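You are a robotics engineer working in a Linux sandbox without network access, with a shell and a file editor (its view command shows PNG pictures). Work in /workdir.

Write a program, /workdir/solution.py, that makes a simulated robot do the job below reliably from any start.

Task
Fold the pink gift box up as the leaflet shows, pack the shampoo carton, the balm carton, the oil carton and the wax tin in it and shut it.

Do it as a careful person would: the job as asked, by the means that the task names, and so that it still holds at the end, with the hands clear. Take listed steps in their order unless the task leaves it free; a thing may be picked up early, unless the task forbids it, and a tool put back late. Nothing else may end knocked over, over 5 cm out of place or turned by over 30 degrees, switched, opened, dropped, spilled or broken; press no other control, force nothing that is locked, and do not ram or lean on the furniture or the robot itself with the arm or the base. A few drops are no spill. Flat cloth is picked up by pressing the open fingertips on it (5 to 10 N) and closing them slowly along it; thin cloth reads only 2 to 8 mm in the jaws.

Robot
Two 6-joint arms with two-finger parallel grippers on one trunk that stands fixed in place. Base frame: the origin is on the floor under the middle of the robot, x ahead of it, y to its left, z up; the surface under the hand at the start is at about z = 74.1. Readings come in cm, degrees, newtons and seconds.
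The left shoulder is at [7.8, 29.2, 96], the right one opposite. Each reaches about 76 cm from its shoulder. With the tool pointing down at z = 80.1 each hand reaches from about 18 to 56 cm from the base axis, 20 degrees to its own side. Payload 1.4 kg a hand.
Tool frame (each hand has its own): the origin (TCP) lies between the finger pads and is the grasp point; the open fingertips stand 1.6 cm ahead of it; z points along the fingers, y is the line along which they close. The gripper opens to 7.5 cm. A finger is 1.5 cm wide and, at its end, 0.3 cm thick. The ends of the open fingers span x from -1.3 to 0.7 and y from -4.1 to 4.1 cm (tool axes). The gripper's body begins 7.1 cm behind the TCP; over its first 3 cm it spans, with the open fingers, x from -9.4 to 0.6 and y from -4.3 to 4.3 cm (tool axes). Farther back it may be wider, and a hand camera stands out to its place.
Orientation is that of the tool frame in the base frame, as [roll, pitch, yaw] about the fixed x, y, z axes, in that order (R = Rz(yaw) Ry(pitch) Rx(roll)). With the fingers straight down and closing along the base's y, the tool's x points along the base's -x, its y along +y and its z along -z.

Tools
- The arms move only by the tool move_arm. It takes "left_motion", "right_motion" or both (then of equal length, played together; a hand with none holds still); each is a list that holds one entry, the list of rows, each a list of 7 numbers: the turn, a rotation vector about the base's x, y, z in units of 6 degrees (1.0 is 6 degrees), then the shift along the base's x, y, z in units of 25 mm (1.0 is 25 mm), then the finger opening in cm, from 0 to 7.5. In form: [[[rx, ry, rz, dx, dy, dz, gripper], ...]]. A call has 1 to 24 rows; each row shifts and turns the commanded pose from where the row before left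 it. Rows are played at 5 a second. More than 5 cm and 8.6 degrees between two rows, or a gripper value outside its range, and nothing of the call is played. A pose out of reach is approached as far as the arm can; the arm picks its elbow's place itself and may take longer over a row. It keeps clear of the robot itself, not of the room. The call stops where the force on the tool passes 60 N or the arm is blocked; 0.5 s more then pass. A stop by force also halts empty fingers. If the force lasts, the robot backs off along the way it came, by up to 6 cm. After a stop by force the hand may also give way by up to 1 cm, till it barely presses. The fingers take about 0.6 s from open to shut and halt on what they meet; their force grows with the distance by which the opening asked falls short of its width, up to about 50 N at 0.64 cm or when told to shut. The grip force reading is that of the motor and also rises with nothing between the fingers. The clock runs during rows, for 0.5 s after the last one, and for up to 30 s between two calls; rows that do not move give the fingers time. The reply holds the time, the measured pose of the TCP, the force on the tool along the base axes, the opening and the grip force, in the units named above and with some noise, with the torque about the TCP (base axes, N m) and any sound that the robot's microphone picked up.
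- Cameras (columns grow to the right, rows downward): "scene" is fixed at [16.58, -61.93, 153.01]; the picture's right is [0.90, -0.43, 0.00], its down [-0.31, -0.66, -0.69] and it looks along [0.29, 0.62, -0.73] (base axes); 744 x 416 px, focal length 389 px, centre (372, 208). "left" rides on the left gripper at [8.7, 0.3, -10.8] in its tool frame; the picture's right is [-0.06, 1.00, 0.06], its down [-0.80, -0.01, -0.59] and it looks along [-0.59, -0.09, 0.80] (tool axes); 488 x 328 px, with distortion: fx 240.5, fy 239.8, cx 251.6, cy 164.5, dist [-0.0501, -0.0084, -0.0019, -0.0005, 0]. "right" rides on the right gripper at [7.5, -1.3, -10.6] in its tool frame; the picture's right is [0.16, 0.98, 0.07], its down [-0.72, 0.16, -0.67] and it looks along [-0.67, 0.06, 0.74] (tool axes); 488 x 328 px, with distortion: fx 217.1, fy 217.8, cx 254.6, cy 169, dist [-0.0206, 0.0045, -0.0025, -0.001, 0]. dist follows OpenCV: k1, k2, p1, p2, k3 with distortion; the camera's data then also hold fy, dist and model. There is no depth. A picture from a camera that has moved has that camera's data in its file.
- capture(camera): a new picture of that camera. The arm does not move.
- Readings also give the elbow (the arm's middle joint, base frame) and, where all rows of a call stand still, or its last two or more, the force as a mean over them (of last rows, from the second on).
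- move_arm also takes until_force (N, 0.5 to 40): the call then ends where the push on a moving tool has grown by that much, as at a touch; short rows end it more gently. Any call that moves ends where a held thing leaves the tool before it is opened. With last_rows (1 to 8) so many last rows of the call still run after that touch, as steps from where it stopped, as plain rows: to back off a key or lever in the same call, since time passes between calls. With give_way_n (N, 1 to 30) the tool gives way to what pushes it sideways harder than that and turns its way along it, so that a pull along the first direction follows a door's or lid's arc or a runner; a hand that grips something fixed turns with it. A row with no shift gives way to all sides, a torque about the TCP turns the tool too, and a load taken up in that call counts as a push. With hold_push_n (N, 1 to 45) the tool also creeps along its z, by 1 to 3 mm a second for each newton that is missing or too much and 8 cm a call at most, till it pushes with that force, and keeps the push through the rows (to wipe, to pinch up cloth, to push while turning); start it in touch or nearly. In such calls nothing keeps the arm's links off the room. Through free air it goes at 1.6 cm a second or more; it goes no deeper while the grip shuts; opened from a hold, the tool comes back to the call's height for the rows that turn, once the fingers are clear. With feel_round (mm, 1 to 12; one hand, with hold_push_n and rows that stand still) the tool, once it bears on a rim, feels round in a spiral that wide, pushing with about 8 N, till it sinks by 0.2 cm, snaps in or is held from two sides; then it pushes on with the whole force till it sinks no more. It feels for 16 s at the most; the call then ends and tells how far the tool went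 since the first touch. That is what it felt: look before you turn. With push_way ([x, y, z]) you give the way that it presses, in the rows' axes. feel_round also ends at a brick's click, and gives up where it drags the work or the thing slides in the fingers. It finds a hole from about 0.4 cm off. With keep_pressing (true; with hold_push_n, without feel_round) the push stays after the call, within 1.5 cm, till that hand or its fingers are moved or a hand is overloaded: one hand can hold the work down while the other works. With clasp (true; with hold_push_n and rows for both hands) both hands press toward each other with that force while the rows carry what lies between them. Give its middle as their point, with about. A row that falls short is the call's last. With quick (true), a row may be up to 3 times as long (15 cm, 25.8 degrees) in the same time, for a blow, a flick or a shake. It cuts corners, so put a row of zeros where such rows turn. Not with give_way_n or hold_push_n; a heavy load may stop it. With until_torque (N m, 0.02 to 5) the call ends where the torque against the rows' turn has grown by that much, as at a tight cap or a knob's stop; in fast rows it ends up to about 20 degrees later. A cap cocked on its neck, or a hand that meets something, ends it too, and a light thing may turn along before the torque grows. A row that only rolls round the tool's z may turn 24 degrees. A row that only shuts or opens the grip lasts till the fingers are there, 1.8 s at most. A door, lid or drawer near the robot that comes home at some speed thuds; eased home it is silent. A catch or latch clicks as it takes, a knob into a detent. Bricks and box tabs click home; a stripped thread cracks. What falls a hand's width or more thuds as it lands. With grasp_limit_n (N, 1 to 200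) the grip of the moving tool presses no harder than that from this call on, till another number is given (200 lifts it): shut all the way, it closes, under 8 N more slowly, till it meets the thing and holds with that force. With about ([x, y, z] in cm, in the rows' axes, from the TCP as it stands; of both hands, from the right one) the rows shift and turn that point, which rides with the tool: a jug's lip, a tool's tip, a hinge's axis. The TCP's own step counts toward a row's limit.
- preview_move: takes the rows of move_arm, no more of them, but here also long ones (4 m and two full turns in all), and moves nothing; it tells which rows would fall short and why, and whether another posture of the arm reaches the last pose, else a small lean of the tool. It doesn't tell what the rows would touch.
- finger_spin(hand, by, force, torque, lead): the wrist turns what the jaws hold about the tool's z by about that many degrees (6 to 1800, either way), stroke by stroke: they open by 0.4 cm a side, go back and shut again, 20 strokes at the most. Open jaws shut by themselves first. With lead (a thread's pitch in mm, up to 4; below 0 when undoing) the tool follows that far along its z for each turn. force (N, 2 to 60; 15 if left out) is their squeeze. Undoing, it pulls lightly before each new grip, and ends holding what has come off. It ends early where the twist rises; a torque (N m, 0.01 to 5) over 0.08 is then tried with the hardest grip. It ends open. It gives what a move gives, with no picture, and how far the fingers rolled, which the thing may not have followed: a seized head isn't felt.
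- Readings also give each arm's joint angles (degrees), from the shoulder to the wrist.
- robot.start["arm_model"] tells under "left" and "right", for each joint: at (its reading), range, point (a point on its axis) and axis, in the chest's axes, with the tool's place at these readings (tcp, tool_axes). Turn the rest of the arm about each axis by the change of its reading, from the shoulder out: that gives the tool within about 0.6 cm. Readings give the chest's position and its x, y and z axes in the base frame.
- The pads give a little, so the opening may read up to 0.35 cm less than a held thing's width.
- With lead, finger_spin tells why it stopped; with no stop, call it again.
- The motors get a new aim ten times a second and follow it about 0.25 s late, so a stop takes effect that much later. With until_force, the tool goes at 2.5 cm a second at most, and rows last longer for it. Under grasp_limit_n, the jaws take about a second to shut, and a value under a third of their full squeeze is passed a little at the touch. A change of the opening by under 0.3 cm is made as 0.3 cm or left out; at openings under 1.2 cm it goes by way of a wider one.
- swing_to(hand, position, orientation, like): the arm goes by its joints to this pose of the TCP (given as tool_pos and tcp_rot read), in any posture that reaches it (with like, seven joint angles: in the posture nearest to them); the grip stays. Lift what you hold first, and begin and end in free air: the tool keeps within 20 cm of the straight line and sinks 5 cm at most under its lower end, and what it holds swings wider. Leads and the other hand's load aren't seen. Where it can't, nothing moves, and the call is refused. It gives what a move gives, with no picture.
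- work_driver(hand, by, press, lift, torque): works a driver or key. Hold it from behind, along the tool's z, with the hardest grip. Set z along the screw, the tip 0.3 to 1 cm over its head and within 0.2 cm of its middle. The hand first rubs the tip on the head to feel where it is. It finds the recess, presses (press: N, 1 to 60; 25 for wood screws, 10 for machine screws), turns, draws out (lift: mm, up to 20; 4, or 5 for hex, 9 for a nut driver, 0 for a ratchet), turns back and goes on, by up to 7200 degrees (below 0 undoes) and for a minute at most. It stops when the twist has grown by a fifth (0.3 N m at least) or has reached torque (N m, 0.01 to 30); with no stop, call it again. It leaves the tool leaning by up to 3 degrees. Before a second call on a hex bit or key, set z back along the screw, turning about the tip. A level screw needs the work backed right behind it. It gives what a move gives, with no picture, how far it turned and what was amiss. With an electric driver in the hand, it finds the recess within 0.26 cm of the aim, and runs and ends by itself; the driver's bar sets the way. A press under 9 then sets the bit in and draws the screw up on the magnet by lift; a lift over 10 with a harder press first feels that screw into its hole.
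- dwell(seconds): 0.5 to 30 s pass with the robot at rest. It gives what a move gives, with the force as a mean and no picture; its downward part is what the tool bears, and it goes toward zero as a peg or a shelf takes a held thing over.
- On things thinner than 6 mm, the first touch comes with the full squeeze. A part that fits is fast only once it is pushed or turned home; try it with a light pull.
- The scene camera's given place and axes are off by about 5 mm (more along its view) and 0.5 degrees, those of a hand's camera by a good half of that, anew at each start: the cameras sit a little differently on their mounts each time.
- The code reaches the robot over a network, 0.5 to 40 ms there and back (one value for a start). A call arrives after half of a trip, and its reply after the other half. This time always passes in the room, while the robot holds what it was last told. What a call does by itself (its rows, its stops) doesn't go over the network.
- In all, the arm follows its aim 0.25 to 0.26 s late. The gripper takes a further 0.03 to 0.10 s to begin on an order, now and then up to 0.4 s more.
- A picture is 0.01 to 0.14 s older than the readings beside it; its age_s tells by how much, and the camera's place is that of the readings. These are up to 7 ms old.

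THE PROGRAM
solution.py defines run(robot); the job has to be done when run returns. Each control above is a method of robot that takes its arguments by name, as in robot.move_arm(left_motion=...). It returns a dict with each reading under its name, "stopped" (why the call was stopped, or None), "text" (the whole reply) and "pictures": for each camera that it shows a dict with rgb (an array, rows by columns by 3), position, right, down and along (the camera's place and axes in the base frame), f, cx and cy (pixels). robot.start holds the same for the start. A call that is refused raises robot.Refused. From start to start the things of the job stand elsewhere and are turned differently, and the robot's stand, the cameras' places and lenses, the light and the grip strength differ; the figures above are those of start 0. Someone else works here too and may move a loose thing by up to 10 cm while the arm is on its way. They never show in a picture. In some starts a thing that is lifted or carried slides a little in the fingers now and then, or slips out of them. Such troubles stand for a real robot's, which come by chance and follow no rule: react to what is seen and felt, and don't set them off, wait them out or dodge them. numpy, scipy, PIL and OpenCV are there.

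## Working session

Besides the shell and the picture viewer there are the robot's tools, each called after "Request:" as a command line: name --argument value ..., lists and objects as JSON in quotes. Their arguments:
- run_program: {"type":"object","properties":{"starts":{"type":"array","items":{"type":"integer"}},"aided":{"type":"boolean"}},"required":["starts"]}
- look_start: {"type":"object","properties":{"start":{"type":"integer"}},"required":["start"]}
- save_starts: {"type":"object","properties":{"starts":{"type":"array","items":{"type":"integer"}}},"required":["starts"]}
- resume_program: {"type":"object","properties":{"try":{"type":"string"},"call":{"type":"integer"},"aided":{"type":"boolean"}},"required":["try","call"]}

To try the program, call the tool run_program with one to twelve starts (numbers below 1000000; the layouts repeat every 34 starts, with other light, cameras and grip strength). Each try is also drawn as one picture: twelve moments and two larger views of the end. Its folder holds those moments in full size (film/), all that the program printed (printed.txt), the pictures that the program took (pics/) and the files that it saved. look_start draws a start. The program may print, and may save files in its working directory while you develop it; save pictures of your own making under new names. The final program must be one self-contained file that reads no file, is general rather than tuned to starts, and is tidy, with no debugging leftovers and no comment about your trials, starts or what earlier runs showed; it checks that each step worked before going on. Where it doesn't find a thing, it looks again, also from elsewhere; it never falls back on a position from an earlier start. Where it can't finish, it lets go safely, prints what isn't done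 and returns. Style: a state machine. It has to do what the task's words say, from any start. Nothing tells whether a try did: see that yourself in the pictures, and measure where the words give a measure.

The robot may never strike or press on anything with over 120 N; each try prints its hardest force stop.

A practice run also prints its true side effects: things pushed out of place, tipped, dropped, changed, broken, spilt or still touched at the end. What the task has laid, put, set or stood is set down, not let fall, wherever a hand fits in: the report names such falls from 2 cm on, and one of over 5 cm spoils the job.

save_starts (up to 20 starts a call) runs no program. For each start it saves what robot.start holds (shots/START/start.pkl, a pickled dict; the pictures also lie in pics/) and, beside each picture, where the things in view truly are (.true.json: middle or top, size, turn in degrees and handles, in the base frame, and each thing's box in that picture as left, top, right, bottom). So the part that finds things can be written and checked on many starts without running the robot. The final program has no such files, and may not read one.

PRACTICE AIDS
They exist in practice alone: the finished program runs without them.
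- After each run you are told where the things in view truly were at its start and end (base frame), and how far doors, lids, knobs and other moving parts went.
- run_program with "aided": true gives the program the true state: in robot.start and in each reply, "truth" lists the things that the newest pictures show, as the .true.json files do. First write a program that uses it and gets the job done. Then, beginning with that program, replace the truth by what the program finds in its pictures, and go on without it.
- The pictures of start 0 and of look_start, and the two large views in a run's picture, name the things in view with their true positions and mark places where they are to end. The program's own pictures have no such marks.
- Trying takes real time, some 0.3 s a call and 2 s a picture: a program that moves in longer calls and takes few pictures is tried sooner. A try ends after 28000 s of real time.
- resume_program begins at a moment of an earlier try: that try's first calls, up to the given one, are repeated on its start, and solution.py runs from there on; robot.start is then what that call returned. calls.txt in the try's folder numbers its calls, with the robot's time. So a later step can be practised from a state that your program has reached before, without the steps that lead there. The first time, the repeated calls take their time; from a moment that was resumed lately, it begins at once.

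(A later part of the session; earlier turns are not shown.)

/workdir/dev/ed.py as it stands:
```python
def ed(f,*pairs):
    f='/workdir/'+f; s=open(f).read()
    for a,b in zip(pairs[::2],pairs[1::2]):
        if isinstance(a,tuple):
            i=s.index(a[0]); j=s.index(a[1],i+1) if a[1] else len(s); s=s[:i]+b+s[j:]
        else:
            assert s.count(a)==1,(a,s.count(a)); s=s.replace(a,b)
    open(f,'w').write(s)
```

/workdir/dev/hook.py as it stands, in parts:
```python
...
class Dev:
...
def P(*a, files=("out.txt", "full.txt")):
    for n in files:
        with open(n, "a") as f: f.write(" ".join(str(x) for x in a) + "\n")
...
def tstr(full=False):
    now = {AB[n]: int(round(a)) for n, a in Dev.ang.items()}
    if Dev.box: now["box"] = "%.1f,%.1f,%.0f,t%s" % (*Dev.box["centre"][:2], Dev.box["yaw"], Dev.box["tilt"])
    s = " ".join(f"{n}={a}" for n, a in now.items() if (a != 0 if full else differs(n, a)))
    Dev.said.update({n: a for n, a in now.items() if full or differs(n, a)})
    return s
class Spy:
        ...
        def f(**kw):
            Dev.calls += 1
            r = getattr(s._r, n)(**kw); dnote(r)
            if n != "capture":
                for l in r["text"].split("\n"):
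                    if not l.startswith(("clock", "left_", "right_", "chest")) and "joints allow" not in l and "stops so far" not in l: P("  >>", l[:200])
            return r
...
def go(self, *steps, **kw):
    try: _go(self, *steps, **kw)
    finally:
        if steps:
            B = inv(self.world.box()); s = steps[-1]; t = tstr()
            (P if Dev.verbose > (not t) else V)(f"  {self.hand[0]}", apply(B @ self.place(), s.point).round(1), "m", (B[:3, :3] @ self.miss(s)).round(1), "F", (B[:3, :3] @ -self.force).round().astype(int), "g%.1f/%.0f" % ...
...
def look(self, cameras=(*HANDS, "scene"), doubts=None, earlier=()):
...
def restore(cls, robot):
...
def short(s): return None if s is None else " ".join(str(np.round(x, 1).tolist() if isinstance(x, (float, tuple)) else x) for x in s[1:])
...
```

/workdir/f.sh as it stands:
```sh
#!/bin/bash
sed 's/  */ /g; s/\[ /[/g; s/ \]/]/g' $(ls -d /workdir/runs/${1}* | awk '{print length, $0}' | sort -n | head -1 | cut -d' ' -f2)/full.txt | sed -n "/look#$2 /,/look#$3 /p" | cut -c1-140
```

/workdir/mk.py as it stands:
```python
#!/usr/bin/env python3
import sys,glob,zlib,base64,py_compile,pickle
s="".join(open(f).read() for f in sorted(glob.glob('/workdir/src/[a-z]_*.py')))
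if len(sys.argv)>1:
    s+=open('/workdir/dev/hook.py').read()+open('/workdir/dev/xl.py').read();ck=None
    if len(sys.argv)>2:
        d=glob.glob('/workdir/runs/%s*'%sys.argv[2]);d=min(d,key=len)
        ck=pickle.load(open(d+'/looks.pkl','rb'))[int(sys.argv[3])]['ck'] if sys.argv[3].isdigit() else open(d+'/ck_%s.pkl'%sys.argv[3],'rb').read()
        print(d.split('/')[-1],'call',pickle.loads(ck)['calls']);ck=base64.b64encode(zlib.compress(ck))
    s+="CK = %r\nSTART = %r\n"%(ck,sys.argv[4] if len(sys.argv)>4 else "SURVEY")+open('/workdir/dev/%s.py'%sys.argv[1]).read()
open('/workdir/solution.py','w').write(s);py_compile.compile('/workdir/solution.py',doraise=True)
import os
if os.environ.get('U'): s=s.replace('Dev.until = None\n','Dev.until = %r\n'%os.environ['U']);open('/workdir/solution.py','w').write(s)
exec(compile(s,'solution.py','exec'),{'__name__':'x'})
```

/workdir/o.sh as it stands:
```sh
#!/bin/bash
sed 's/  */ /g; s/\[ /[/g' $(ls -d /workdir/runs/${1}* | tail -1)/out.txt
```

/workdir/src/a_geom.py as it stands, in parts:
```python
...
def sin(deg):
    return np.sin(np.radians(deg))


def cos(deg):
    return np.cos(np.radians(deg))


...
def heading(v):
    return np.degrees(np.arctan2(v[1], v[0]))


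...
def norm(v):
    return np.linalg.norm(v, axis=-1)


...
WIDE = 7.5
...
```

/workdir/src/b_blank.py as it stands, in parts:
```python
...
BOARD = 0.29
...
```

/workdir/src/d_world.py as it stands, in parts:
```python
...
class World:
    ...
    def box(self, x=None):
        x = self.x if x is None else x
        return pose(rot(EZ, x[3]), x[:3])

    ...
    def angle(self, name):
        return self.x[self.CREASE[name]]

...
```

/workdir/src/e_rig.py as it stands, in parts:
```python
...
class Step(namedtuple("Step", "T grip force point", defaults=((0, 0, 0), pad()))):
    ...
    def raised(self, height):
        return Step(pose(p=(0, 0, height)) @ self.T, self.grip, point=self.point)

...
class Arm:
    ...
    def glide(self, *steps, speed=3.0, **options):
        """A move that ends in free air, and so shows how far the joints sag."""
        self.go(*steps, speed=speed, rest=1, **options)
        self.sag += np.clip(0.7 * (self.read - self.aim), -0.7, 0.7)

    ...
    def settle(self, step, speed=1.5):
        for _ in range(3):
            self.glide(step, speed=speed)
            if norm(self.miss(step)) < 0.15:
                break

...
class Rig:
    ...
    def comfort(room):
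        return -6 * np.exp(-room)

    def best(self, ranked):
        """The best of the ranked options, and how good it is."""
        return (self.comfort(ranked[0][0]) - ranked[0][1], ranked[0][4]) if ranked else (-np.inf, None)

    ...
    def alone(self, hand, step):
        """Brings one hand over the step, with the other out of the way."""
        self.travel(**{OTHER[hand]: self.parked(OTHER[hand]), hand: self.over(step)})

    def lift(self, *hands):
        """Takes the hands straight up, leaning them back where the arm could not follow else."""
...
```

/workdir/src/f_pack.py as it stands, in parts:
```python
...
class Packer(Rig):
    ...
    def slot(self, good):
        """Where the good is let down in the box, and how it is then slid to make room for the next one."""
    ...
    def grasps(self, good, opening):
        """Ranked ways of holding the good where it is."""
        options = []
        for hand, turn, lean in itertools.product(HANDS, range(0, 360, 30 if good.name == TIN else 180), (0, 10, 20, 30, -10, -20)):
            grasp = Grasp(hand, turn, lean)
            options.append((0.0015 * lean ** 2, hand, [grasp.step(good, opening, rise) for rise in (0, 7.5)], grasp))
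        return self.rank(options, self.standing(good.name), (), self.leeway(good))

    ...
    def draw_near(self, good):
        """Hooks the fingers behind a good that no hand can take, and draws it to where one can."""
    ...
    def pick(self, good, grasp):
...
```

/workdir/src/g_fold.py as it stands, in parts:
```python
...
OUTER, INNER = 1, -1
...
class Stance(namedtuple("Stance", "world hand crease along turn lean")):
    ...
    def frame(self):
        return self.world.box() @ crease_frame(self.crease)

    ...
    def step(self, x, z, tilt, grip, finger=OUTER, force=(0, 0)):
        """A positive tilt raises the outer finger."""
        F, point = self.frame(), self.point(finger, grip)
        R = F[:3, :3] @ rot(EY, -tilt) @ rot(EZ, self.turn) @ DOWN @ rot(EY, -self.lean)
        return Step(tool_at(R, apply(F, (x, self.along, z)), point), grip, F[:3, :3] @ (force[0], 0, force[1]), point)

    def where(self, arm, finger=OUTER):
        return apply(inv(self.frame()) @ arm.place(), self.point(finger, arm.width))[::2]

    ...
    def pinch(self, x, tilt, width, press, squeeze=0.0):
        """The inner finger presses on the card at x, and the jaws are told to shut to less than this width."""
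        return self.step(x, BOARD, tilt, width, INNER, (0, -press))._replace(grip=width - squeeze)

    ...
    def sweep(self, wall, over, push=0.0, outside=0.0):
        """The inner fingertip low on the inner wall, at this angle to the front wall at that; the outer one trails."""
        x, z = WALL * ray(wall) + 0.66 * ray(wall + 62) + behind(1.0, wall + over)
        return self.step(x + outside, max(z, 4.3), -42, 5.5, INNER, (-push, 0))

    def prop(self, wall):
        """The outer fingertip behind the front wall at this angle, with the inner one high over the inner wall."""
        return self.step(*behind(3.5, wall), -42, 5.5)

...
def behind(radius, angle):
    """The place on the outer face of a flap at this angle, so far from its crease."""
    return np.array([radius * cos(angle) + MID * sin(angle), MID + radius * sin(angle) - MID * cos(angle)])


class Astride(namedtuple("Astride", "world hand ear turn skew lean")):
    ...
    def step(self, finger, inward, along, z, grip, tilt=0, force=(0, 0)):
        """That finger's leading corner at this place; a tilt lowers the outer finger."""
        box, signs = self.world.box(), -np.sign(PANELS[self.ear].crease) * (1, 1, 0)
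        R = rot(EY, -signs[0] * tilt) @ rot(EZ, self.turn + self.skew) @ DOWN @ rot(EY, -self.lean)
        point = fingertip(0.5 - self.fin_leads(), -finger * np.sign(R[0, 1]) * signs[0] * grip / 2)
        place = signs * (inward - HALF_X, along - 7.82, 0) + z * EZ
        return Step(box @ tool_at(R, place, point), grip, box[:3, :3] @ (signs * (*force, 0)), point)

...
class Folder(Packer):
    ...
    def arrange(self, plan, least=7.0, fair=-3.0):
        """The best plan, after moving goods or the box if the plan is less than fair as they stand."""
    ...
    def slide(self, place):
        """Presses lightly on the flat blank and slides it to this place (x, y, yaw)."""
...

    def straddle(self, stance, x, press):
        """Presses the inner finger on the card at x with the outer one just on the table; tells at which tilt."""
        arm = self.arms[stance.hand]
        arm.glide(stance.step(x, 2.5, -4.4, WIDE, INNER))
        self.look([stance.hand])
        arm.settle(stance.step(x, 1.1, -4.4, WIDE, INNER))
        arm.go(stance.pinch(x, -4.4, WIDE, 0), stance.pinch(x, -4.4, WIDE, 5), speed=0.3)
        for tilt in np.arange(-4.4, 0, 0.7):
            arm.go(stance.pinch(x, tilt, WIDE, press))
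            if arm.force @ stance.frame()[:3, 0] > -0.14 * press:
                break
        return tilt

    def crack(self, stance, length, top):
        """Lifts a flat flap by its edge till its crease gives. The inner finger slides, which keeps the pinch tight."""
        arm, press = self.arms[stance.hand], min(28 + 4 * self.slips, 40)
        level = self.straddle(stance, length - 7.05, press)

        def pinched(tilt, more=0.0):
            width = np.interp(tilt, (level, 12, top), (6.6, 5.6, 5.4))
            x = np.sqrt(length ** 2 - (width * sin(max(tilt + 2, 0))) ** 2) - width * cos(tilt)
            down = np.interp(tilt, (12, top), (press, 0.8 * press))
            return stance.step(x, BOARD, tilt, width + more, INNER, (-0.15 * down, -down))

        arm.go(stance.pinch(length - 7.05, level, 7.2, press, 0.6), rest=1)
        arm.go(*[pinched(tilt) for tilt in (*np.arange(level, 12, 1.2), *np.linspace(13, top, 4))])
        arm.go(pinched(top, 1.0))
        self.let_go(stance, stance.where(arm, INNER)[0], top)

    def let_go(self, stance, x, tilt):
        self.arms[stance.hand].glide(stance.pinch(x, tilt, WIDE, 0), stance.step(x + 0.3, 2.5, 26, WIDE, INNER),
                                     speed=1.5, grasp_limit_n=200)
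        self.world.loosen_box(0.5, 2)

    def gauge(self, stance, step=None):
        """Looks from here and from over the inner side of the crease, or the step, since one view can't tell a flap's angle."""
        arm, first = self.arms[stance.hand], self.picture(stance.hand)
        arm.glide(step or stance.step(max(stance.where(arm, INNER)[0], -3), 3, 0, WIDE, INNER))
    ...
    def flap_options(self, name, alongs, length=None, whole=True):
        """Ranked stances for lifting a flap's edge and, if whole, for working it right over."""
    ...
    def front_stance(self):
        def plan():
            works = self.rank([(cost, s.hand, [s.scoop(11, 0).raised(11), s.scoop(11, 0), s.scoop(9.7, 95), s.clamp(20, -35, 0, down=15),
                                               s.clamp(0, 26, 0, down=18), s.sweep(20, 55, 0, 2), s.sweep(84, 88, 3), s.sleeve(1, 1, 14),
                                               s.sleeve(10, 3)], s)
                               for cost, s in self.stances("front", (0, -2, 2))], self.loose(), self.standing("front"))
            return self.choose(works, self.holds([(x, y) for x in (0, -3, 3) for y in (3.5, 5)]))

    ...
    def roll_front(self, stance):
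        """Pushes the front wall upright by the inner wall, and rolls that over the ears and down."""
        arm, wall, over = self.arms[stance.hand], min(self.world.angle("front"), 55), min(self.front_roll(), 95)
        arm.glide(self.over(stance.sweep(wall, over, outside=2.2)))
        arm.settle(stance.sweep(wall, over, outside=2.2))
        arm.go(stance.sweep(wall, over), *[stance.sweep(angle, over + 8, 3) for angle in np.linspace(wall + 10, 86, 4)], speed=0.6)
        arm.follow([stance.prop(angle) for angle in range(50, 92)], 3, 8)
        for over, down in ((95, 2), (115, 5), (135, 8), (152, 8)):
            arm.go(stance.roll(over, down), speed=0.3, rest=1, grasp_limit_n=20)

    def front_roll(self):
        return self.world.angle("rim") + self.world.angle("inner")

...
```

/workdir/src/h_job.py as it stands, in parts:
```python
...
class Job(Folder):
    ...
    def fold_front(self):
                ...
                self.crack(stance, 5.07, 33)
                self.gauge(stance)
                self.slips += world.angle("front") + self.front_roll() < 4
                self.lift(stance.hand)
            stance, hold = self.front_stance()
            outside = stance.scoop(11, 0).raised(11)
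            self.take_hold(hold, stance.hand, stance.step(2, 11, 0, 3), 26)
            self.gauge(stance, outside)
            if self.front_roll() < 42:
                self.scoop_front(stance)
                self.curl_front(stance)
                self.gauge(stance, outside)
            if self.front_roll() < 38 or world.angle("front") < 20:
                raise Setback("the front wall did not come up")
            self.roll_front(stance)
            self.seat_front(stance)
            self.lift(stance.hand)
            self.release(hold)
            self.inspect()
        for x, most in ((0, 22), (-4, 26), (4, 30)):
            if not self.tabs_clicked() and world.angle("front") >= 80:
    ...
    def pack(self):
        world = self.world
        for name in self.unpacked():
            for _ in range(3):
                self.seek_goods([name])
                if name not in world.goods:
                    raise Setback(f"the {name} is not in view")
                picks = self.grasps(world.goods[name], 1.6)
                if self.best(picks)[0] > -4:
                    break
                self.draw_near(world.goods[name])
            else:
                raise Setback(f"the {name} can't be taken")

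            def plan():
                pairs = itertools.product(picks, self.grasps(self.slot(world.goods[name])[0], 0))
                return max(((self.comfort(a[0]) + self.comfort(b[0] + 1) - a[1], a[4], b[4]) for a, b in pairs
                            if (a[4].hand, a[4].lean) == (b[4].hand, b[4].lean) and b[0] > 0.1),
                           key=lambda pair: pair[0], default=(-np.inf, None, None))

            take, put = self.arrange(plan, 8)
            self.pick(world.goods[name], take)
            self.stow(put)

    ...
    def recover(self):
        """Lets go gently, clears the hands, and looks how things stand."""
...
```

```bash
cd /workdir && cat > /tmp/e.py <<'E'
exec(open('dev/ed.py').read())
ed('src/g_fold.py',
'''return self.step(x + outside, max(z, 4.3), -42, 5.5, INNER, (-push, 0))''',
'''return self.step(x + outside, max(z, 4.3), -42, 4.6, INNER, (-push, 0))''',
'''        """The outer fingertip behind the front wall at this angle, with the inner one high over the inner wall."""
        return self.step(*behind(3.5, wall), -42, 5.5)''',
'''        """The outer fingertip behind the front wall at this angle, and the inner one on the inner wall."""
        return self.step(*behind(3.1, wall), -42, 4.0)''',
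'''np.linspace(wall + 10, 86, 4)]''','''np.linspace(wall + 8, 70, 4)]''',
'''[stance.prop(angle) for angle in range(50, 92)]''','''[stance.prop(angle) for angle in range(42, 92)]''',
'''s.sweep(84, 88, 3), s.sleeve''','''s.prop(90), s.sleeve''')
ed('src/h_job.py',
'''            if self.front_roll() < 42:
''','''            if self.front_roll() < 42 or world.angle("front") < 8:
''',
'''world.angle("front") < 20:''','''world.angle("front") < 6:''',
'''                picks = self.grasps(world.goods[name], 1.6)
                if self.best(picks)[0] > -4:
                    break
                self.draw_near(world.goods[name])
''','''                good = world.goods[name]
                if self.best(self.grasps(good, 1.6))[0] > -4:
                    break
                self.draw_near(good)
''',
'''                pairs = itertools.product(picks, self.grasps(self.slot(world.goods[name])[0], 0))
''','''                pairs = itertools.product(self.grasps(world.goods.get(name, good), 1.6), self.grasps(self.slot(good)[0], 0))
''',
'''            self.pick(world.goods[name], take)''','''            self.pick(world.goods.get(name, good), take)''')
E
python3 /tmp/e.py
cat > dev/x3.py <<'E'
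def main(robot):
    Dev.cheat = False; Dev.verbose = -1; Dev.maxfails = 0; Dev.until = None; Dev.keep = False
    job = restore(Job, robot); W = job.world
    stance, = job.arrange(lambda: job.best(job.flap_options("side-", (0, -3, 3, -6, 6))), 7, -2); P(short(stance))
    arm = job.arms[stance.hand]; length = 4.74
    job.alone(stance.hand, stance.step(-2.3, 0, 0, WIDE, INNER)); job.look()
    def say(*a):
        i, o = stance.where(arm, INNER), stance.where(arm, OUTER)
        P(*a, "t%.1f x%.2f z%.2f" % (heading(o - i), *i), "g%.2f/%.0f" % (arm.width, arm.squeeze), "F%.0f,%.0f" % (arm.force @ stance.frame()[:3, 0], arm.force[2]), "a%.1f" % Dev.ang["side-"], tstr().split("box=")[1][:10])
    for press, ff in ((28, 0.15),):
        level = job.straddle(stance, length - 7.05, press); say("level %.1f" % level)
        def pinched(tilt, more=0.0):
            width = np.interp(tilt, (level, 12, 26), (6.6, 5.6, 5.4))
            x = np.sqrt(length ** 2 - (width * sin(max(tilt + 2, 0))) ** 2) - width * cos(tilt)
            return stance.step(x, BOARD, tilt, width + more, INNER, (-ff * press, -press))
        arm.go(stance.pinch(length - 7.05, level, 7.2, press, 0.6), rest=1); say("pinch")
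        for tilt in np.arange(level, 22, 2.4):
            arm.go(pinched(tilt), pinched(tilt + 1.2)); say("%.1f" % (tilt + 1.2))
        job.let_go(stance, -2, 10)
E
./mk.py x3 085_start1 survey SIDES; sed -n '/^def wrap_robot/,/^def /p;/^class Dev/,/^def /p' dev/hook.py | head -30; grep -n "^def \|^class " dev/hook.py
```

```text
085_start1 call 24
class Dev:
    ang = {}; box = None; things = {}; calls = 0; clock = 0; verbose = True; rig = None; looks = []; cheat = True; said = {}; keep = True; fine = ()
def P(*a, files=("out.txt", "full.txt")):
8:class Dev:
10:def P(*a, files=("out.txt", "full.txt")):
13:def V(*a): P(*a, files=("full.txt",))
14:def dnote(r):
21:def differs(n, a):
25:def tstr(full=False):
31:class Spy:
43:def go(self, *steps, **kw):
51:def slim(v):
54:def vi(self, camera, picture, gains=1):
57:def look(self, cameras=(*HANDS, "scene"), doubts=None, earlier=()):
71:def snap(rig):
75:def checkpoint(rig, tag):
77:def restore(cls, robot):
89:def short(s): return None if s is None else " ".join(str(np.round(x, 1).tolist() if isinstance(x, (float, tuple)) else x) for x in s[1:])
90:def run(robot):
```

Request:
resume_program --try "085_start1" --call 24 --aided true

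```text
start 1: the program ran to its end; ended at 43 s after 11 calls; force stops 0; side effects: care box is still touched; picture: runs/086_start1/film.png
truly, at the start (base frame, cm): pink gift box middle [50.0, -9.0, 74.9], turned -7.0 degrees; shampoo carton middle [46.9, -35.9, 75.9], turned 14.0 degrees; pink gift box inside top [50.0, -8.9, 75.1], turned -7.0 degrees; balm carton middle [45.9, -46.4, 76.0], turned 150.0 degrees; oil carton middle [56.2, 32.2, 75.9], turned -156.0 degrees; wax tin middle [35.9, 27.6, 76.0], turned -88.0 degrees; pink gift box left front ear middle [37.2, -18.3, 74.9], turned to -0.0 degrees (shut 90.0, open 0.0); pink gift box inner wall middle [48.0, -24.8, 74.9], turned to 0.0 degrees (shut 90.0, open 0.0); pink gift box wall top middle [48.3, -22.1, 74.9], turned to -0.0 degrees (shut 90.0, open 0.0); pink gift box left side middle [38.5, -7.6, 74.9], turned to 0.0 degrees (shut 90.0, open 0.0); pink gift box front wall middle [48.7, -19.5, 74.9], turned to -0.0 degrees (shut 90.0, open 0.0); pink gift box left back ear middle [39.9, 2.8, 74.9], turned to 0.0 degrees (shut 90.0, open 0.0); pink gift box left lid wing middle [42.1, 13.0, 74.9], turned to 0.0 degrees (shut 90.0, open 0.0); pink gift box right front ear middle [60.1, -21.1, 74.9], turned to -0.0 degrees (shut 90.0, open 0.0); pink gift box back wall middle [51.3, 1.4, 74.9], turned to -0.0 degrees (shut 90.0, open 0.0); pink gift box lid middle [52.5, 11.3, 74.9], turned to 0.0 degrees (shut 90.0, open 0.0)
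truly, at the end (base frame, cm): pink gift box middle [50.0, -9.0, 74.9], turned -7.0 degrees; pink gift box inside top [50.0, -8.9, 75.1], turned -7.0 degrees; balm carton middle [45.9, -46.4, 76.0], turned 150.0 degrees; oil carton middle [56.2, 32.2, 75.9], turned -156.0 degrees; wax tin middle [35.9, 27.6, 76.0], turned -88.0 degrees; pink gift box left front ear middle [37.2, -18.3, 74.9], turned to 0.0 degrees (shut 90.0, open 0.0); pink gift box left side middle [38.5, -7.6, 74.9], turned to 0.0 degrees (shut 90.0, open 0.0); pink gift box front wall middle [48.7, -19.5, 74.9], turned to 0.0 degrees (shut 90.0, open 0.0); pink gift box wall top middle [48.3, -22.1, 75.0], turned to 0.0 degrees (shut 90.0, open 0.0); pink gift box inner wall middle [48.0, -24.8, 75.0], turned to 0.0 degrees (shut 90.0, open 0.0); pink gift box left back ear middle [39.9, 2.8, 74.9], turned to 0.0 degrees (shut 90.0, open 0.0); pink gift box back wall middle [51.3, 1.4, 75.0], turned to -0.0 degrees (shut 90.0, open 0.0); pink gift box right front ear middle [60.1, -21.1, 75.0], turned to 0.0 degrees (shut 90.0, open 0.0); pink gift box right side middle [61.4, -10.4, 75.0], turned to -0.0 degrees (shut 90.0, open 0.0); pink gift box left lid wing middle [42.1, 13.0, 74.9], turned to 0.0 degrees (shut 90.0, open 0.0); pink gift box right back ear middle [62.7, -0.1, 75.0], turned to -0.0 degrees (shut 90.0, open 0.0)
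truly, parts that move: pink gift box left front ear turns from 90 (shut) to 0 (open) degrees: -0 at the start, -0 to -0 on the way, 0 at the end; pink gift box inner wall turns from 90 (shut) to 0 (open) degrees: 0 at the start, 0 to 0 on the way, 0 at the end; pink gift box wall top turns from 90 (shut) to 0 (open) degrees: -0 at the start, -0 to -0 on the way, 0 at the end; pink gift box left side turns from 90 (shut) to 0 (open) degrees: 0 at the start, 0 to 0 on the way, 0 at the end; pink gift box front wall turns from 90 (shut) to 0 (open) degrees: -0 at the start, -0 to -0 on the way, 0 at the end; pink gift box left back ear turns from 90 (shut) to 0 (open) degrees: 0 at the start, 0 to 0 on the way, 0 at the end; pink gift box left lid wing turns from 90 (shut) to 0 (open) degrees: 0 at the start, 0 to 0 on the way, 0 at the end; pink gift box right front ear turns from 90 (shut) to 0 (open) degrees: -0 at the start, -0 to -0 on the way, 0 at the end
```

```bash
cd /workdir && ./o.sh | cut -c1-150; sed -n 14,50p dev/hook.py; sed -n 90,110p dev/hook.py
```

```text
right side- 6 -90 19
Traceback (most recent call last):
 File "solution.py", line 2479, in run
 try: main(Spy(robot))
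 ~~~~^^^^^^^^^^^^
 File "solution.py", line 2515, in main
 level = job.straddle(stance, length - 7.05, press); say("level %.1f" % level)
 ~~~^^^^^^^^^^^^^^^^^^^^^^
 File "solution.py", line 2513, in say
 P(*a, "t%.1f x%.2f z%.2f" % (heading(o - i), *i), "g%.2f/%.0f" % (arm.width, arm.squeeze), "F%.0f,%.0f" % (arm.force @ stance.frame()[:3, 0], arm.for
 ~~~~~~~~~~~~~~~~~~~~^^^
IndexError: list index out of range

END call 35 t=43 box=50.0,-9.0,-7,t0
def dnote(r):
    for t in r.get("truth") or []:
        n = t["name"].replace("pink gift box ", "")
        if n in SHORT: Dev.ang[SHORT[n]] = t["now"]
        elif n == "pink gift box": Dev.box = t
        else: Dev.things[n] = t
    Dev.clock = r.get("clock", Dev.clock)
def differs(n, a):
    b = Dev.said.get(n, 0)
    if n != "box": return abs(a - b) >= 2
    return b == 0 or (abs(np.array(a.replace("t", "").split(","), float) - np.array(b.replace("t", "").split(","), float)) > (0.25, 0.25, 1.5, 1.5)).any()
def tstr(full=False):
    now = {AB[n]: int(round(a)) for n, a in Dev.ang.items()}
    if Dev.box: now["box"] = "%.1f,%.1f,%.0f,t%s" % (*Dev.box["centre"][:2], Dev.box["yaw"], Dev.box["tilt"])
    s = " ".join(f"{n}={a}" for n, a in now.items() if (a != 0 if full else differs(n, a)))
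    Dev.said.update({n: a for n, a in now.items() if full or differs(n, a)})
    return s
class Spy:
    def __init__(s, r): s._r = r; s.start = r.start; s.Refused = r.Refused; dnote(r.start)
    def __getattr__(s, n):
        def f(**kw):
            Dev.calls += 1
            r = getattr(s._r, n)(**kw); dnote(r)
            if n != "capture":
                for l in r["text"].split("\n"):
                    if not l.startswith(("clock", "left_", "right_", "chest")) and "joints allow" not in l and "stops so far" not in l: P("  >>", l[:200])
            return r
        return f
_go = Arm.go
def go(self, *steps, **kw):
    try: _go(self, *steps, **kw)
    finally:
        if steps:
            B = inv(self.world.box()); s = steps[-1]; t = tstr()
            (P if Dev.verbose > (not t) else V)(f"  {self.hand[0]}", apply(B @ self.place(), s.point).round(1), "m", (B[:3, :3] @ self.miss(s)).round(1), "F", (B[:3, :3] @ -self.force).round().astype(int), "g%.1f/%.0f" % (self.width, self.squeeze), t, *["%.1f" % a for n, a in sorted(Dev.ang.items()) if AB[n] in Dev.fine])
Arm.go = go
_look = Rig.look
def run(robot):
    try: main(Spy(robot))
    except Halt: pass
    except Exception: P(traceback.format_exc()[-900:])
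    P(f"END call {Dev.calls} t={Dev.clock:.0f}", tstr(True))
    pickle.dump(Dev.looks, open("looks.pkl", "wb"))
```

```bash
cd /workdir && sed -i 's/tstr().split("box=")\[1\]\[:10\]/"%.2f" % Dev.box["centre"][0]/' dev/x3.py && ./mk.py x3 085_start1 survey SIDES
```

```text
085_start1 call 24
```

Request:
resume_program --try "085_start1" --call 24 --aided true

```text
start 1: the program ran to its end; ended at 58 s after 24 calls; force stops 0; side effects: none; picture: runs/087_start1/film.png
truly, at the start (base frame, cm): pink gift box middle [50.0, -9.0, 74.9], turned -7.0 degrees; shampoo carton middle [46.9, -35.9, 75.9], turned 14.0 degrees; pink gift box inside top [50.0, -8.9, 75.1], turned -7.0 degrees; balm carton middle [45.9, -46.4, 76.0], turned 150.0 degrees; oil carton middle [56.2, 32.2, 75.9], turned -156.0 degrees; wax tin middle [35.9, 27.6, 76.0], turned -88.0 degrees; pink gift box left front ear middle [37.2, -18.3, 74.9], turned to -0.0 degrees (shut 90.0, open 0.0); pink gift box inner wall middle [48.0, -24.8, 74.9], turned to 0.0 degrees (shut 90.0, open 0.0); pink gift box wall top middle [48.3, -22.1, 74.9], turned to -0.0 degrees (shut 90.0, open 0.0); pink gift box left side middle [38.5, -7.6, 74.9], turned to 0.0 degrees (shut 90.0, open 0.0); pink gift box front wall middle [48.7, -19.5, 74.9], turned to -0.0 degrees (shut 90.0, open 0.0); pink gift box left back ear middle [39.9, 2.8, 74.9], turned to 0.0 degrees (shut 90.0, open 0.0); pink gift box left lid wing middle [42.1, 13.0, 74.9], turned to 0.0 degrees (shut 90.0, open 0.0); pink gift box right front ear middle [60.1, -21.1, 74.9], turned to -0.0 degrees (shut 90.0, open 0.0); pink gift box back wall middle [51.3, 1.4, 74.9], turned to -0.0 degrees (shut 90.0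, open 0.0); pink gift box lid middle [52.5, 11.3, 74.9], turned to 0.0 degrees (shut 90.0, open 0.0)
truly, at the end (base frame, cm): pink gift box middle [50.8, -8.8, 75.0], turned -6.0 degrees; shampoo carton middle [46.9, -35.9, 75.9], turned 14.0 degrees; pink gift box inside top [50.8, -8.6, 75.1], turned -6.0 degrees; balm carton middle [45.9, -46.4, 76.0], turned 150.0 degrees; oil carton middle [56.2, 32.2, 75.9], turned -156.0 degrees; wax tin middle [35.9, 27.6, 76.0], turned -88.0 degrees; pink gift box left front ear middle [38.3, -18.3, 75.2], turned to 0.0 degrees (shut 90.0, open 0.0); pink gift box left side middle [39.4, -7.6, 75.2], turned to 7.2 degrees (shut 90.0, open 0.0); pink gift box front wall middle [49.7, -19.2, 75.0], turned to 0.0 degrees (shut 90.0, open 0.0); pink gift box wall top middle [49.5, -21.9, 75.0], turned to -0.0 degrees (shut 90.0, open 0.0); pink gift box inner wall middle [49.2, -24.5, 75.0], turned to -0.0 degrees (shut 90.0, open 0.0); pink gift box left back ear middle [40.5, 2.8, 75.2], turned to 0.0 degrees (shut 90.0, open 0.0); pink gift box back wall middle [51.9, 1.7, 75.0], turned to -0.0 degrees (shut 90.0, open 0.0); pink gift box right front ear middle [61.1, -20.6, 75.0], turned to 0.0 degrees (shut 90.0, open 0.0); pink gift box right side middle [62.3, -9.9, 75.0], turned to 0.0 degrees (shut 90.0, open 0.0); pink gift box left lid wing middle [42.5, 13.0, 75.0], turned to 0.0 degrees (shut 90.0, open 0.0)
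truly, parts that move: pink gift box left front ear turns from 90 (shut) to 0 (open) degrees: -0 at the start, -0 to -0 on the way, 0 at the end; pink gift box inner wall turns from 90 (shut) to 0 (open) degrees: 0 at the start, 0 to 0 on the way, -0 at the end; pink gift box wall top turns from 90 (shut) to 0 (open) degrees: -0 at the start, -0 to -0 on the way, -0 at the end; pink gift box left side turns from 90 (shut) to 0 (open) degrees: 0 at the start, 0 to 27.2 on the way, 7.2 at the end; pink gift box front wall turns from 90 (shut) to 0 (open) degrees: -0 at the start, -0 to -0 on the way, 0 at the end; pink gift box left back ear turns from 90 (shut) to 0 (open) degrees: 0 at the start, 0 to 0 on the way, 0 at the end; pink gift box left lid wing turns from 90 (shut) to 0 (open) degrees: 0 at the start, 0 to 0 on the way, 0 at the end; pink gift box right front ear turns from 90 (shut) to 0 (open) degrees: -0 at the start, -0 to -0 on the way, 0 at the end
```

```bash
cd /workdir && ./o.sh | cut -c1-150
```

```text
right side- 6 -90 19
level -3.0 t-0.7 x-1.70 z-0.08 g7.50/0 F-1,25 a0.0 50.00
pinch t-0.8 x-1.45 z-0.07 g6.79/11 F1,27 a0.0 49.80
-1.8 t-0.8 x-1.76 z0.09 g6.76/10 F4,25 a0.6 49.80
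0.6 t0.6 x-1.87 z0.16 g6.67/17 F4,26 a3.1 49.80
3.0 t2.3 x-1.79 z0.31 g6.32/9 F6,26 a5.2 50.00
5.4 t4.2 x-1.87 z0.34 g6.31/8 F5,28 a7.9 50.00
7.8 t6.0 x-2.04 z0.39 g6.28/15 F5,30 a10.5 50.10
10.2 t8.4 x-1.86 z0.40 g6.04/14 F6,27 a13.4 50.20
12.6 t10.3 x-1.87 z0.44 g5.88/14 F4,28 a15.3 50.30
15.0 t12.4 x-1.89 z0.44 g5.86/12 F6,29 a18.0 50.30
17.4 t14.8 x-1.94 z0.49 g5.82/11 F7,29 a21.0 50.40
19.8 t17.3 x-1.94 z0.48 g5.80/9 F8,29 a24.3 50.40
22.2 t19.7 x-1.86 z0.51 g5.69/12 F6,28 a27.2 50.40
END call 48 t=58 s-=7 box=50.8,-8.8,-6,t0
```

```bash
cd /workdir && cat > dev/x3.py <<'E'
def main(robot):
    Dev.cheat = False; Dev.verbose = -1; Dev.maxfails = 0; Dev.until = None; Dev.keep = False
    job = restore(Job, robot); W = job.world; name = "side-"; length = 4.74
    home = np.array([42, 2, W.x[3]])
    def trial(lean, press, ff, limit=None, dl=0.0):
        if norm(W.x[:2] - home[:2]) > 3: home[2] = W.x[3]; job.lift("left", "right"); job.slide(home.copy())
        opts = [o for o in job.flap_options(name, (0,), whole=False)]
        stance = min(opts, key=lambda o: abs(o[4].lean - lean) - job.comfort(o[0]))[4]; arm = job.arms[stance.hand]
        job.alone(stance.hand, stance.step(-2.3, 0, 0, WIDE, INNER))
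        level = job.straddle(stance, length - 7.05, press) + dl; log = []; b0 = np.array(Dev.box["centre"][:2])
        def pinched(tilt, more=0.0):
            width = np.interp(tilt, (level, 12, 26), (6.6, 5.6, 5.4)) if limit is None else arm.width
            x = np.sqrt(length ** 2 - (width * sin(max(tilt + 2, 0))) ** 2) - width * cos(tilt)
            s = stance.step(x, BOARD, tilt, width + more, INNER, (-ff * press, -press))
            return s if limit is None else s._replace(grip=max(width - 0.6, 5.2))
        arm.go(stance.pinch(length - 7.05, level, 7.2, press, 0.6), rest=1); log.append("f%.0f" % arm.squeeze)
        kw = {} if limit is None else dict(grasp_limit_n=limit)
        best = 0
        for tilt in np.arange(level, 14, 2.4):
            arm.go(pinched(tilt), pinched(tilt + 1.2), **kw); a = Dev.ang[name]; best = max(a, best)
            log.append("%.0f(%.1f/%.0f)" % (a, arm.width, arm.squeeze))
            if a > 13.5 or a < best - 2: break
        P(short(stance)[0], stance.turn, stance.lean, press, ff, limit, "lv%.1f" % level, *log, "d%.1f" % norm(Dev.box["centre"][:2] - b0))
        job.let_go(stance, stance.where(arm, INNER)[0], 8); job.look([stance.hand, "scene"])
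    for a in [(4, 28, .15), (4, 28, .15), (4, 28, .25), (4, 28, .25), (4, 38, .15), (4, 38, .15), (4, 38, .25), (19, 28, .15), (19, 28, .15), (19, 38, .2), (-3, 28, .15), (-3, 28, .15),
              (4, 28, .15, 9), (4, 28, .15, 12), (4, 28, .15, 15), (4, 28, .15, None, -1.5), (4, 28, .15, None, -3), (4, 28, .05)]:
        try: trial(*a)
        except Setback as e: P("setback", e); job.recover()
E
./mk.py x3 085_start6 survey SIDES
```

```text
085_start6 call 24
```

Request:
resume_program --try "085_start6" --call 24 --aided true

```text
start 6: the program ran to its end; ended at 420 s after 362 calls; force stops 0; side effects: none; picture: runs/088_start6/film.png
truly, at the start (base frame, cm): pink gift box middle [50.7, 5.0, 74.1], turned 0.0 degrees; shampoo carton middle [42.9, 43.4, 75.0], turned 44.0 degrees; pink gift box inside top [50.7, 5.2, 74.3], turned 0.0 degrees; balm carton middle [38.0, -36.3, 75.1], turned -124.0 degrees; oil carton middle [59.1, -35.0, 75.1], turned 164.0 degrees; wax tin middle [32.5, -5.3, 75.1], turned -33.0 degrees; pink gift box left back ear middle [39.2, 15.5, 74.1], turned to 0.0 degrees (shut 90.0, open 0.0); pink gift box left side middle [39.2, 5.0, 74.1], turned to 0.0 degrees (shut 90.0, open 0.0); pink gift box left lid wing middle [40.2, 25.8, 74.1], turned to 0.0 degrees (shut 90.0, open 0.0); pink gift box back wall middle [50.7, 15.6, 74.1], turned to -0.0 degrees (shut 90.0, open 0.0); pink gift box left front ear middle [39.2, -5.7, 74.1], turned to -0.0 degrees (shut 90.0, open 0.0); pink gift box lid middle [50.7, 25.6, 74.1], turned to 0.0 degrees (shut 90.0, open 0.0); pink gift box inner wall middle [50.7, -10.8, 74.1], turned to 0.0 degrees (shut 90.0, open 0.0); pink gift box front wall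 middle [50.7, -5.5, 74.1], turned to -0.0 degrees (shut 90.0, open 0.0); pink gift box wall top middle [50.7, -8.2, 74.1], turned to -0.0 degrees (shut 90.0, open 0.0); pink gift box lid flap middle [50.6, 35.1, 74.1], turned to 0.0 degrees (shut 90.0, open 0.0)
truly, at the end (base frame, cm): pink gift box middle [44.0, 2.4, 74.1], turned 3.0 degrees; shampoo carton middle [42.9, 43.4, 75.0], turned 44.0 degrees; pink gift box inside top [44.0, 2.6, 74.3], turned 3.0 degrees; balm carton middle [38.0, -36.3, 75.1], turned -124.0 degrees; oil carton middle [59.1, -35.0, 75.1], turned 164.0 degrees; wax tin middle [27.3, -6.8, 75.1], turned -40.0 degrees; pink gift box left side middle [32.5, 1.7, 74.2], turned to 2.2 degrees (shut 90.0, open 0.0); pink gift box left front ear middle [33.1, -9.0, 74.2], turned to 0.0 degrees (shut 90.0, open 0.0); pink gift box left back ear middle [31.9, 12.2, 74.2], turned to 0.1 degrees (shut 90.0, open 0.0); pink gift box front wall middle [44.6, -8.1, 74.1], turned to 0.1 degrees (shut 90.0, open 0.0); pink gift box back wall middle [43.4, 12.9, 74.1], turned to 0.0 degrees (shut 90.0, open 0.0); pink gift box wall top middle [44.7, -10.8, 74.1], turned to -0.0 degrees (shut 90.0, open 0.0); pink gift box inner wall middle [44.9, -13.4, 74.1], turned to -0.0 degrees (shut 90.0, open 0.0); pink gift box left lid wing middle [32.3, 22.6, 74.1], turned to 0.0 degrees (shut 90.0, open 0.0); pink gift box right side middle [55.5, 3.0, 74.1], turned to 0.1 degrees (shut 90.0, open 0.0); pink gift box lid middle [42.8, 22.9, 74.1], turned to -0.0 degrees (shut 90.0, open 0.0)
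truly, parts that move: pink gift box left back ear turns from 90 (shut) to 0 (open) degrees: 0 at the start, 0 to 0.1 on the way, 0.1 at the end; pink gift box left side turns from 90 (shut) to 0 (open) degrees: 0 at the start, 0 to 16 on the way, 2.2 at the end; pink gift box left lid wing turns from 90 (shut) to 0 (open) degrees: 0 at the start, 0 to 0 on the way, 0 at the end; pink gift box back wall turns from 90 (shut) to 0 (open) degrees: -0 at the start, -0 to 0.1 on the way, 0 at the end; pink gift box left front ear turns from 90 (shut) to 0 (open) degrees: -0 at the start, -0 to -0 on the way, 0 at the end; pink gift box lid turns from 90 (shut) to 0 (open) degrees: 0 at the start, -0.1 to 0 on the way, -0 at the end; pink gift box inner wall turns from 90 (shut) to 0 (open) degrees: 0 at the start, 0 to 0 on the way, -0 at the end; pink gift box front wall turns from 90 (shut) to 0 (open) degrees: -0 at the start, -0 to 0.1 on the way, 0.1 at the end
```

```bash
cd /workdir && ./o.sh | grep -v "^ look\|^ press\|^ slide" | cut -c1-150
```

```text
l 90 4 28 0.15 None lv-3.7 f10 0(6.7/7) 1(6.6/12) 5(6.4/12) 7(6.3/12) 10(6.2/11) 13(6.0/10) 0(5.6/0) d0.1
l 90 4 28 0.15 None lv-3.7 f8 0(6.7/6) 2(6.5/11) 5(6.4/12) 8(6.2/11) 11(6.1/11) 14(6.0/11) d0.0
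l 90 4 28 0.25 None lv-4.4 f7 0(6.7/5) 1(6.6/14) 4(6.4/13) 7(6.3/12) 10(6.2/12) 13(6.0/12) 0(5.6/0) d0.1
l 90 4 28 0.25 None lv-4.4 f6 0(6.5/7) 1(6.5/6) 4(6.5/14) 7(6.4/14) 10(6.1/11) 13(6.0/12) 0(5.6/0) d0.1
l 90 4 38 0.15 None lv-3.7 f13 0(6.7/12) 2(6.7/16) 5(6.5/15) 7(6.4/15) 10(6.2/14) 12(6.0/14) 15(5.8/13) d0.1
l 90 4 38 0.15 None lv-4.4 f8 0(6.7/10) 1(6.6/16) 4(6.5/16) 7(6.3/15) 10(6.2/15) 13(6.0/14) 15(5.9/13) d0.2
l 90 4 38 0.25 None lv-4.4 f12 0(6.7/10) 1(6.7/17) 4(6.5/17) 7(6.3/17) 8(6.0/7) 1(5.6/0) d0.4
l 90 19 28 0.15 None lv-3.7 f10 2(6.7/8) 3(6.6/12) 7(6.5/12) 10(6.3/11) 12(6.1/11) 15(6.0/10) d0.0
l 90 19 28 0.15 None lv-3.7 f7 1(6.7/6) 2(6.6/12) 5(6.4/12) 8(6.2/11) 11(6.1/11) 13(6.0/11) 1(5.5/0) d0.1
l 90 19 38 0.2 None lv-3.7 f8 1(6.7/7) 2(6.7/17) 6(6.5/16) 9(6.3/16) 11(6.2/16) 14(6.0/15) d0.2
l 90 -3 28 0.15 None lv-4.4 f10 1(6.7/5) 2(6.5/12) 5(6.5/12) 8(6.3/11) 11(6.1/11) 14(6.0/10) d0.1
l 90 -3 28 0.15 None lv-4.4 f5 1(6.7/5) 2(6.6/13) 6(6.4/12) 8(6.3/12) 12(6.2/11) 14(6.0/11) d0.1
l 90 4 28 0.15 9 lv-3.7 f9 1(6.8/8) 3(6.8/8) 6(6.7/8) 10(6.7/6) 11(6.6/11) 2(5.9/0) d0.1
l 90 4 28 0.15 12 lv-4.4 f3 1(6.2/7) 2(6.2/7) 6(6.0/12) 8(6.0/11) 11(6.0/9) 14(5.9/8) d0.2
l 90 4 28 0.15 15 lv-3.7 f11 1(6.7/12) 3(6.7/12) 6(6.6/12) 10(6.5/11) 12(6.5/10) 16(6.3/11) d0.1
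l 90 4 28 0.15 None lv-5.9 f0 1(6.6/0) 2(6.5/12) 4(6.5/11) 7(6.4/12) 10(6.3/11) 12(6.0/11) 16(5.9/11) d0.2
l 90 4 28 0.15 None lv-7.4 f0 2(6.5/0) 2(6.5/0) 3(6.4/9) 5(6.4/9) 8(6.3/11) 11(6.2/12) 14(6.0/12) d0.1
l 90 4 28 0.05 None lv-3.7 f9 3(6.7/5) 4(6.5/10) 8(6.4/10) 10(6.3/10) 13(6.1/8) 16(6.0/9) d0.1
END call 386 t=420 s-=2 box=44.0,2.4,3,t0
```

```bash
cd /workdir && cat > /tmp/e.py <<'E'
exec(open('dev/ed.py').read())
ed('src/g_fold.py', ('    def straddle(', '    def let_go('),
'''    def crack(self, stance, length, top):
        """Lifts a flat flap by its edge, slowly, till its crease gives. The inner finger slides, which keeps the pinch tight."""
        arm, press, level = self.arms[stance.hand], min(31 + 3.5 * self.slips, 38), -5.0

        def pinched(tilt, width):
            x = np.sqrt(length ** 2 - (width * sin(max(tilt + 2, 0))) ** 2) - width * cos(tilt)
            down = np.interp(tilt, (20, 33), (press, 0.8 * press))
            return stance.step(x, BOARD, tilt, width, INNER, (-0.15 * down, -down))

        arm.glide(stance.pinch(length - 7.1, level, WIDE, 0).raised(2.2))
        self.look([stance.hand])
        arm.settle(stance.pinch(length - 7.1, level, WIDE, 0).raised(0.9))
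        arm.go(*[stance.pinch(length - 7.1, level, WIDE, force) for force in (0, 5)], speed=0.3)
        arm.go(stance.pinch(length - 7.1, level, WIDE, press))
        for grip in (6.8, 6.5, 6.2):
            arm.go(pinched(level, grip), rest=1)
            if arm.squeeze > 0.3 * press:
                break
        for tilts in np.linspace(level + 1, top, 24).reshape(-1, 2):
            arm.go(*[pinched(tilt, np.interp(tilt, (level, 16, top), (grip, 5.6, 5.3))) for tilt in tilts])
        arm.go(pinched(top, 6.3))
        self.let_go(stance, stance.where(arm, INNER)[0], top)

''')
E
python3 /tmp/e.py; grep -n "def let_go" -B3 -A4 src/g_fold.py | head -20; cat dev/ed.py
```

```text
384-        arm.go(pinched(top, 6.3))
385-        self.let_go(stance, stance.where(arm, INNER)[0], top)
386-
387:    def let_go(self, stance, x, tilt):
388-        self.arms[stance.hand].glide(stance.pinch(x, tilt, WIDE, 0), stance.step(x + 0.3, 2.5, 26, WIDE, INNER),
389-                                     speed=1.5, grasp_limit_n=200)
390-        self.world.loosen_box(0.5, 2)
391-
def ed(f,*pairs):
    f='/workdir/'+f; s=open(f).read()
    for a,b in zip(pairs[::2],pairs[1::2]):
        if isinstance(a,tuple):
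            i=s.index(a[0]); j=s.index(a[1],i+1) if a[1] else len(s); s=s[:i]+b+s[j:]
        else:
            assert s.count(a)==1,(a,s.count(a)); s=s.replace(a,b)
    open(f,'w').write(s)
```

```bash
cd /workdir && pre(){ sed 's/  */ /g; s/\[ /[/g; s/ \]/]/g' runs/$1/full.txt | grep -m${4:-1} -B$3 "$2" | tail -$(($3+1)) | cut -c1-150; echo; }; pre 085_start13 "SETBACK the left arm" 11; pre 085_start22 "SETBACK the left arm" 8; pre 085_start6 "SETBACK the left arm" 7; pre 085_start13 "SETBACK the oil" 5
```

```text
 l [8. -0.1 3.] m [0. -0.1 0.] F [1 -1 0] g7.5/0 
 look#12 c127 ls 0.88 [-0.2 -0.1 0. -0.1] s+:1/1
 crack left side+ 0 -90 12 4.7 26
 l [6.8 -0.1 2.6] m [-0. -0.1 0.1] F [1 -1 0] g7.5/0 
 look#13 c129 l 0.85 [-0.2 -0.1 0. -0.1] 
 l [6.8 -0.1 1.1] m [-0. -0.1 -0.] F [0 1 0] g7.5/0 
 l [6.9 -0. 0.6] m [0. -0. 0.3] F [3 -5 -6] g7.5/0 
 l [6.8 0.3 0.2] m [-0. 0.3 -0.1] F [3 0 -34] g7.5/0 
 l [6.9 0.4 0.2] m [0.1 0.4 -0.1] F [0 1 -35] g6.9/14 
 >> stopped in row 9 (left hand): the force on the tool passed its limit at 60 N (the readings are from after the stop); the commanded pose is now the
 l [7.8 0.2 0.4] m [-0.5 0.2 0.1] F [-2 4 -3] g5.8/0 box=42.7,-1.3,47,t0
SETBACK the left arm was stopped play ['fold_sides', 'crease', 'f']

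 l [-5.8 -6.1 1.5] m [1. -0.1 -1.] F [3 -1 -15] g7.5/0 
 look#32 c326 l 0.32 [0. -0. 0.5 0.3] 
 l [-5.5 -6.1 1.3] m [1.3 -0.1 0.2] F [-2 1 -22] g7.5/0 
 l [-5.5 -6.3 1.2] m [1.4 -0.3 0.1] F [1 0 -21] g7.5/0 
 l [-5.6 -6.1 1.3] m [1.3 -0.1 0.2] F [1 1 -22] g7.5/0 
 l [-5.6 -6.1 0.9] m [1.3 -0.1 0.6] F [-1 0 -28] g7.5/0 
 >> stopped in row 4 (left hand): the arm was blocked (hand on something outside); the commanded pose is now the measured one
 l [-5.5 -6.2 1.2] m [1.4 -0.2 0.9] F [-3 0 -9] g7.5/0 
SETBACK the left arm was stopped play ['fold_sides', 'crease', 'f']

 l [-10.6 -3.1 7.8] m [0.1 -0.1 0.2] F [0 1 0] g7.5/0 
 look#60 c512 lrs 0.82 [0.1 -0.1 -0.1 -0.5] 
 ratchet left side- 3 90 4 4.7 172
 l [-3.7 -3. 1.2] m [0.1 0. 0.1] F [-1 3 1] g7.5/0 
 l [-3.9 -3. 0.5] m [-0.1 -0. 0.2] F [0 -1 -25] g7.4/0 
 >> stopped in row 22 (left hand): the force on the tool passed its limit at 60 N (the readings are from after the stop); the commanded pose is now th
 l [-5.9 -2.7 1.2] m [-0.8 0.3 0.7] F [-1 0 0] g2.7/0 be-=-5 s-=92 fe-=-5 box=39.1,1.8,31,t0
SETBACK the left arm was stopped play ['fold_sides', 'crease', 'f']

 look#97 c870 lrs 0.86 [-0.1 -0.1 -0.1 0.1] 
 pick oil carton Grasp(hand='right', turn=180, lean=0)
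 l [-11.5 43.9 17.5] m [0.2 0.7 0.1] F [-1 0 0] g5.1/0 
 r [15.6 -21.4 7.5] m [-0.2 -0.2 -0.] F [2 0 1] g4.9/0 
 r [15.9 -20.9 3.8] m [-0. 0. 0.] F [-4 1 1] g4.9/0 
SETBACK the oil carton is not where it was confirm ['pack', 'f', 'pick']
```

```bash
cd /workdir && sed 's/  */ /g; s/\[ /[/g; s/ \]/]/g' runs/085_start22/full.txt | grep -A1 -E "^ crack left side-" | grep "^ l" | cut -c1-90 | head -12; ./f.sh 085_start22 30 32 | tail -12 | cut -c1-120; grep -n "capture" runs/085_start13/calls.txt | sed -n 1,1p; sed -n 868,880p runs/085_start13/calls.txt | cut -c1-100; ls runs/085_start13/pics | wc -l; ls runs/085_start13/pics | tail -3
```

```text
 l [-7. -6. 2.5] m [-0.2 0. 0.] F [-2 0 0] g7.5/0 
 l [-6.8 -6. 2.5] m [0.1 0. -0.] F [-3 0 0] g7.5/0 
 l [-6.9 -6. 2.3] m [-0.1 -0. -0.2] F [-1 0 0] g7.5/0 
 l [-6.8 -5.9 2.5] m [0.1 0.1 -0.] F [-2 0 0] g7.5/0 
 l [-6.8 -6.1 2.4] m [0.1 -0.1 -0.1] F [1 -1 0] g7.5/0 
 l [-6.8 -6.1 2.3] m [0. -0.1 -0.2] F [-2 0 -1] g7.5/0 
 l [-6.9 -5.9 2.4] m [-0. 0.1 -0.1] F [5 0 0] g7.5/0 
 l [-6.8 -5.9 2.4] m [0. 0.1 -0.1] F [-3 1 0] g7.5/0 
 l [-6. -5.9 1.8] m [0.8 0.1 -0.7] F [3 -1 0] g7.5/0 
 l [-5.7 -6.1 1.8] m [1.2 -0.1 -0.7] F [-1 -1 -5] g7.5/0 
 l [-5.8 -6.1 1.5] m [1. -0.1 -1.] F [3 -1 -15] g7.5/0 
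 l [-6.9 0.1 2.7] m [-0. 0.1 0.2] F [3 -3 0] g7.5/0 
 l [-5. -6.1 0.5] m [1.9 -0.1 0.2] F [-11 0 -44] g7.3/0 
 l [-4.9 -6.1 0.4] m [1.9 -0.1 0.1] F [-8 -1 -43] g7.3/0 
 l [-4.8 -6.1 0.3] m [2. -0.1 0.] F [-10 0 -43] g7.3/0 
 l [-5.3 -6. 0.1] m [1.5 -0. -0.2] F [-9 0 -43] g6.5/0 
 l [-4.4 -5.3 -0.7] m [3.9 0.7 -1.] F [-2 0 -31] g5.5/0 
 l [-4.3 -5.3 -0.7] m [4. 0.7 -1.] F [-4 0 -32] g6.3/0 
 l [-5.7 -5.8 1.6] m [-1.1 0.2 -0.9] F [1 1 0] g7.5/0 box=46.3,9.3,168,t0
 l [-7. -6.1 2.2] m [-0.8 -0.1 -0.8] F [-6 1 -1] g7.5/0 
 look#31 c324 ls 0.49 [-0. 0. 0.5 0.3] s-:-2/0
 crack left side- 6 -90 19 4.7 26
 l [-5.8 -6.1 1.5] m [1. -0.1 -1.] F [3 -1 -15] g7.5/0 
 look#32 c326 l 0.32 [0. -0. 0.5 0.3] 
1:1 0.1 s capture
868 1209.4 s capture
869 1209.4 s capture
870 1209.5 s capture
871 1213.9 s move_arm
872 1216.6 s move_arm
873 1216.6 s capture
874 1218.0 s move_arm
875 1218.0 s capture
876 1219.0 s move_arm
877 1219.7 s move_arm
878 1220.8 s move_arm
879 1222.0 s move_arm
880 1222.9 s move_arm
688
989_scene.png
992_right.json
992_right.png
```

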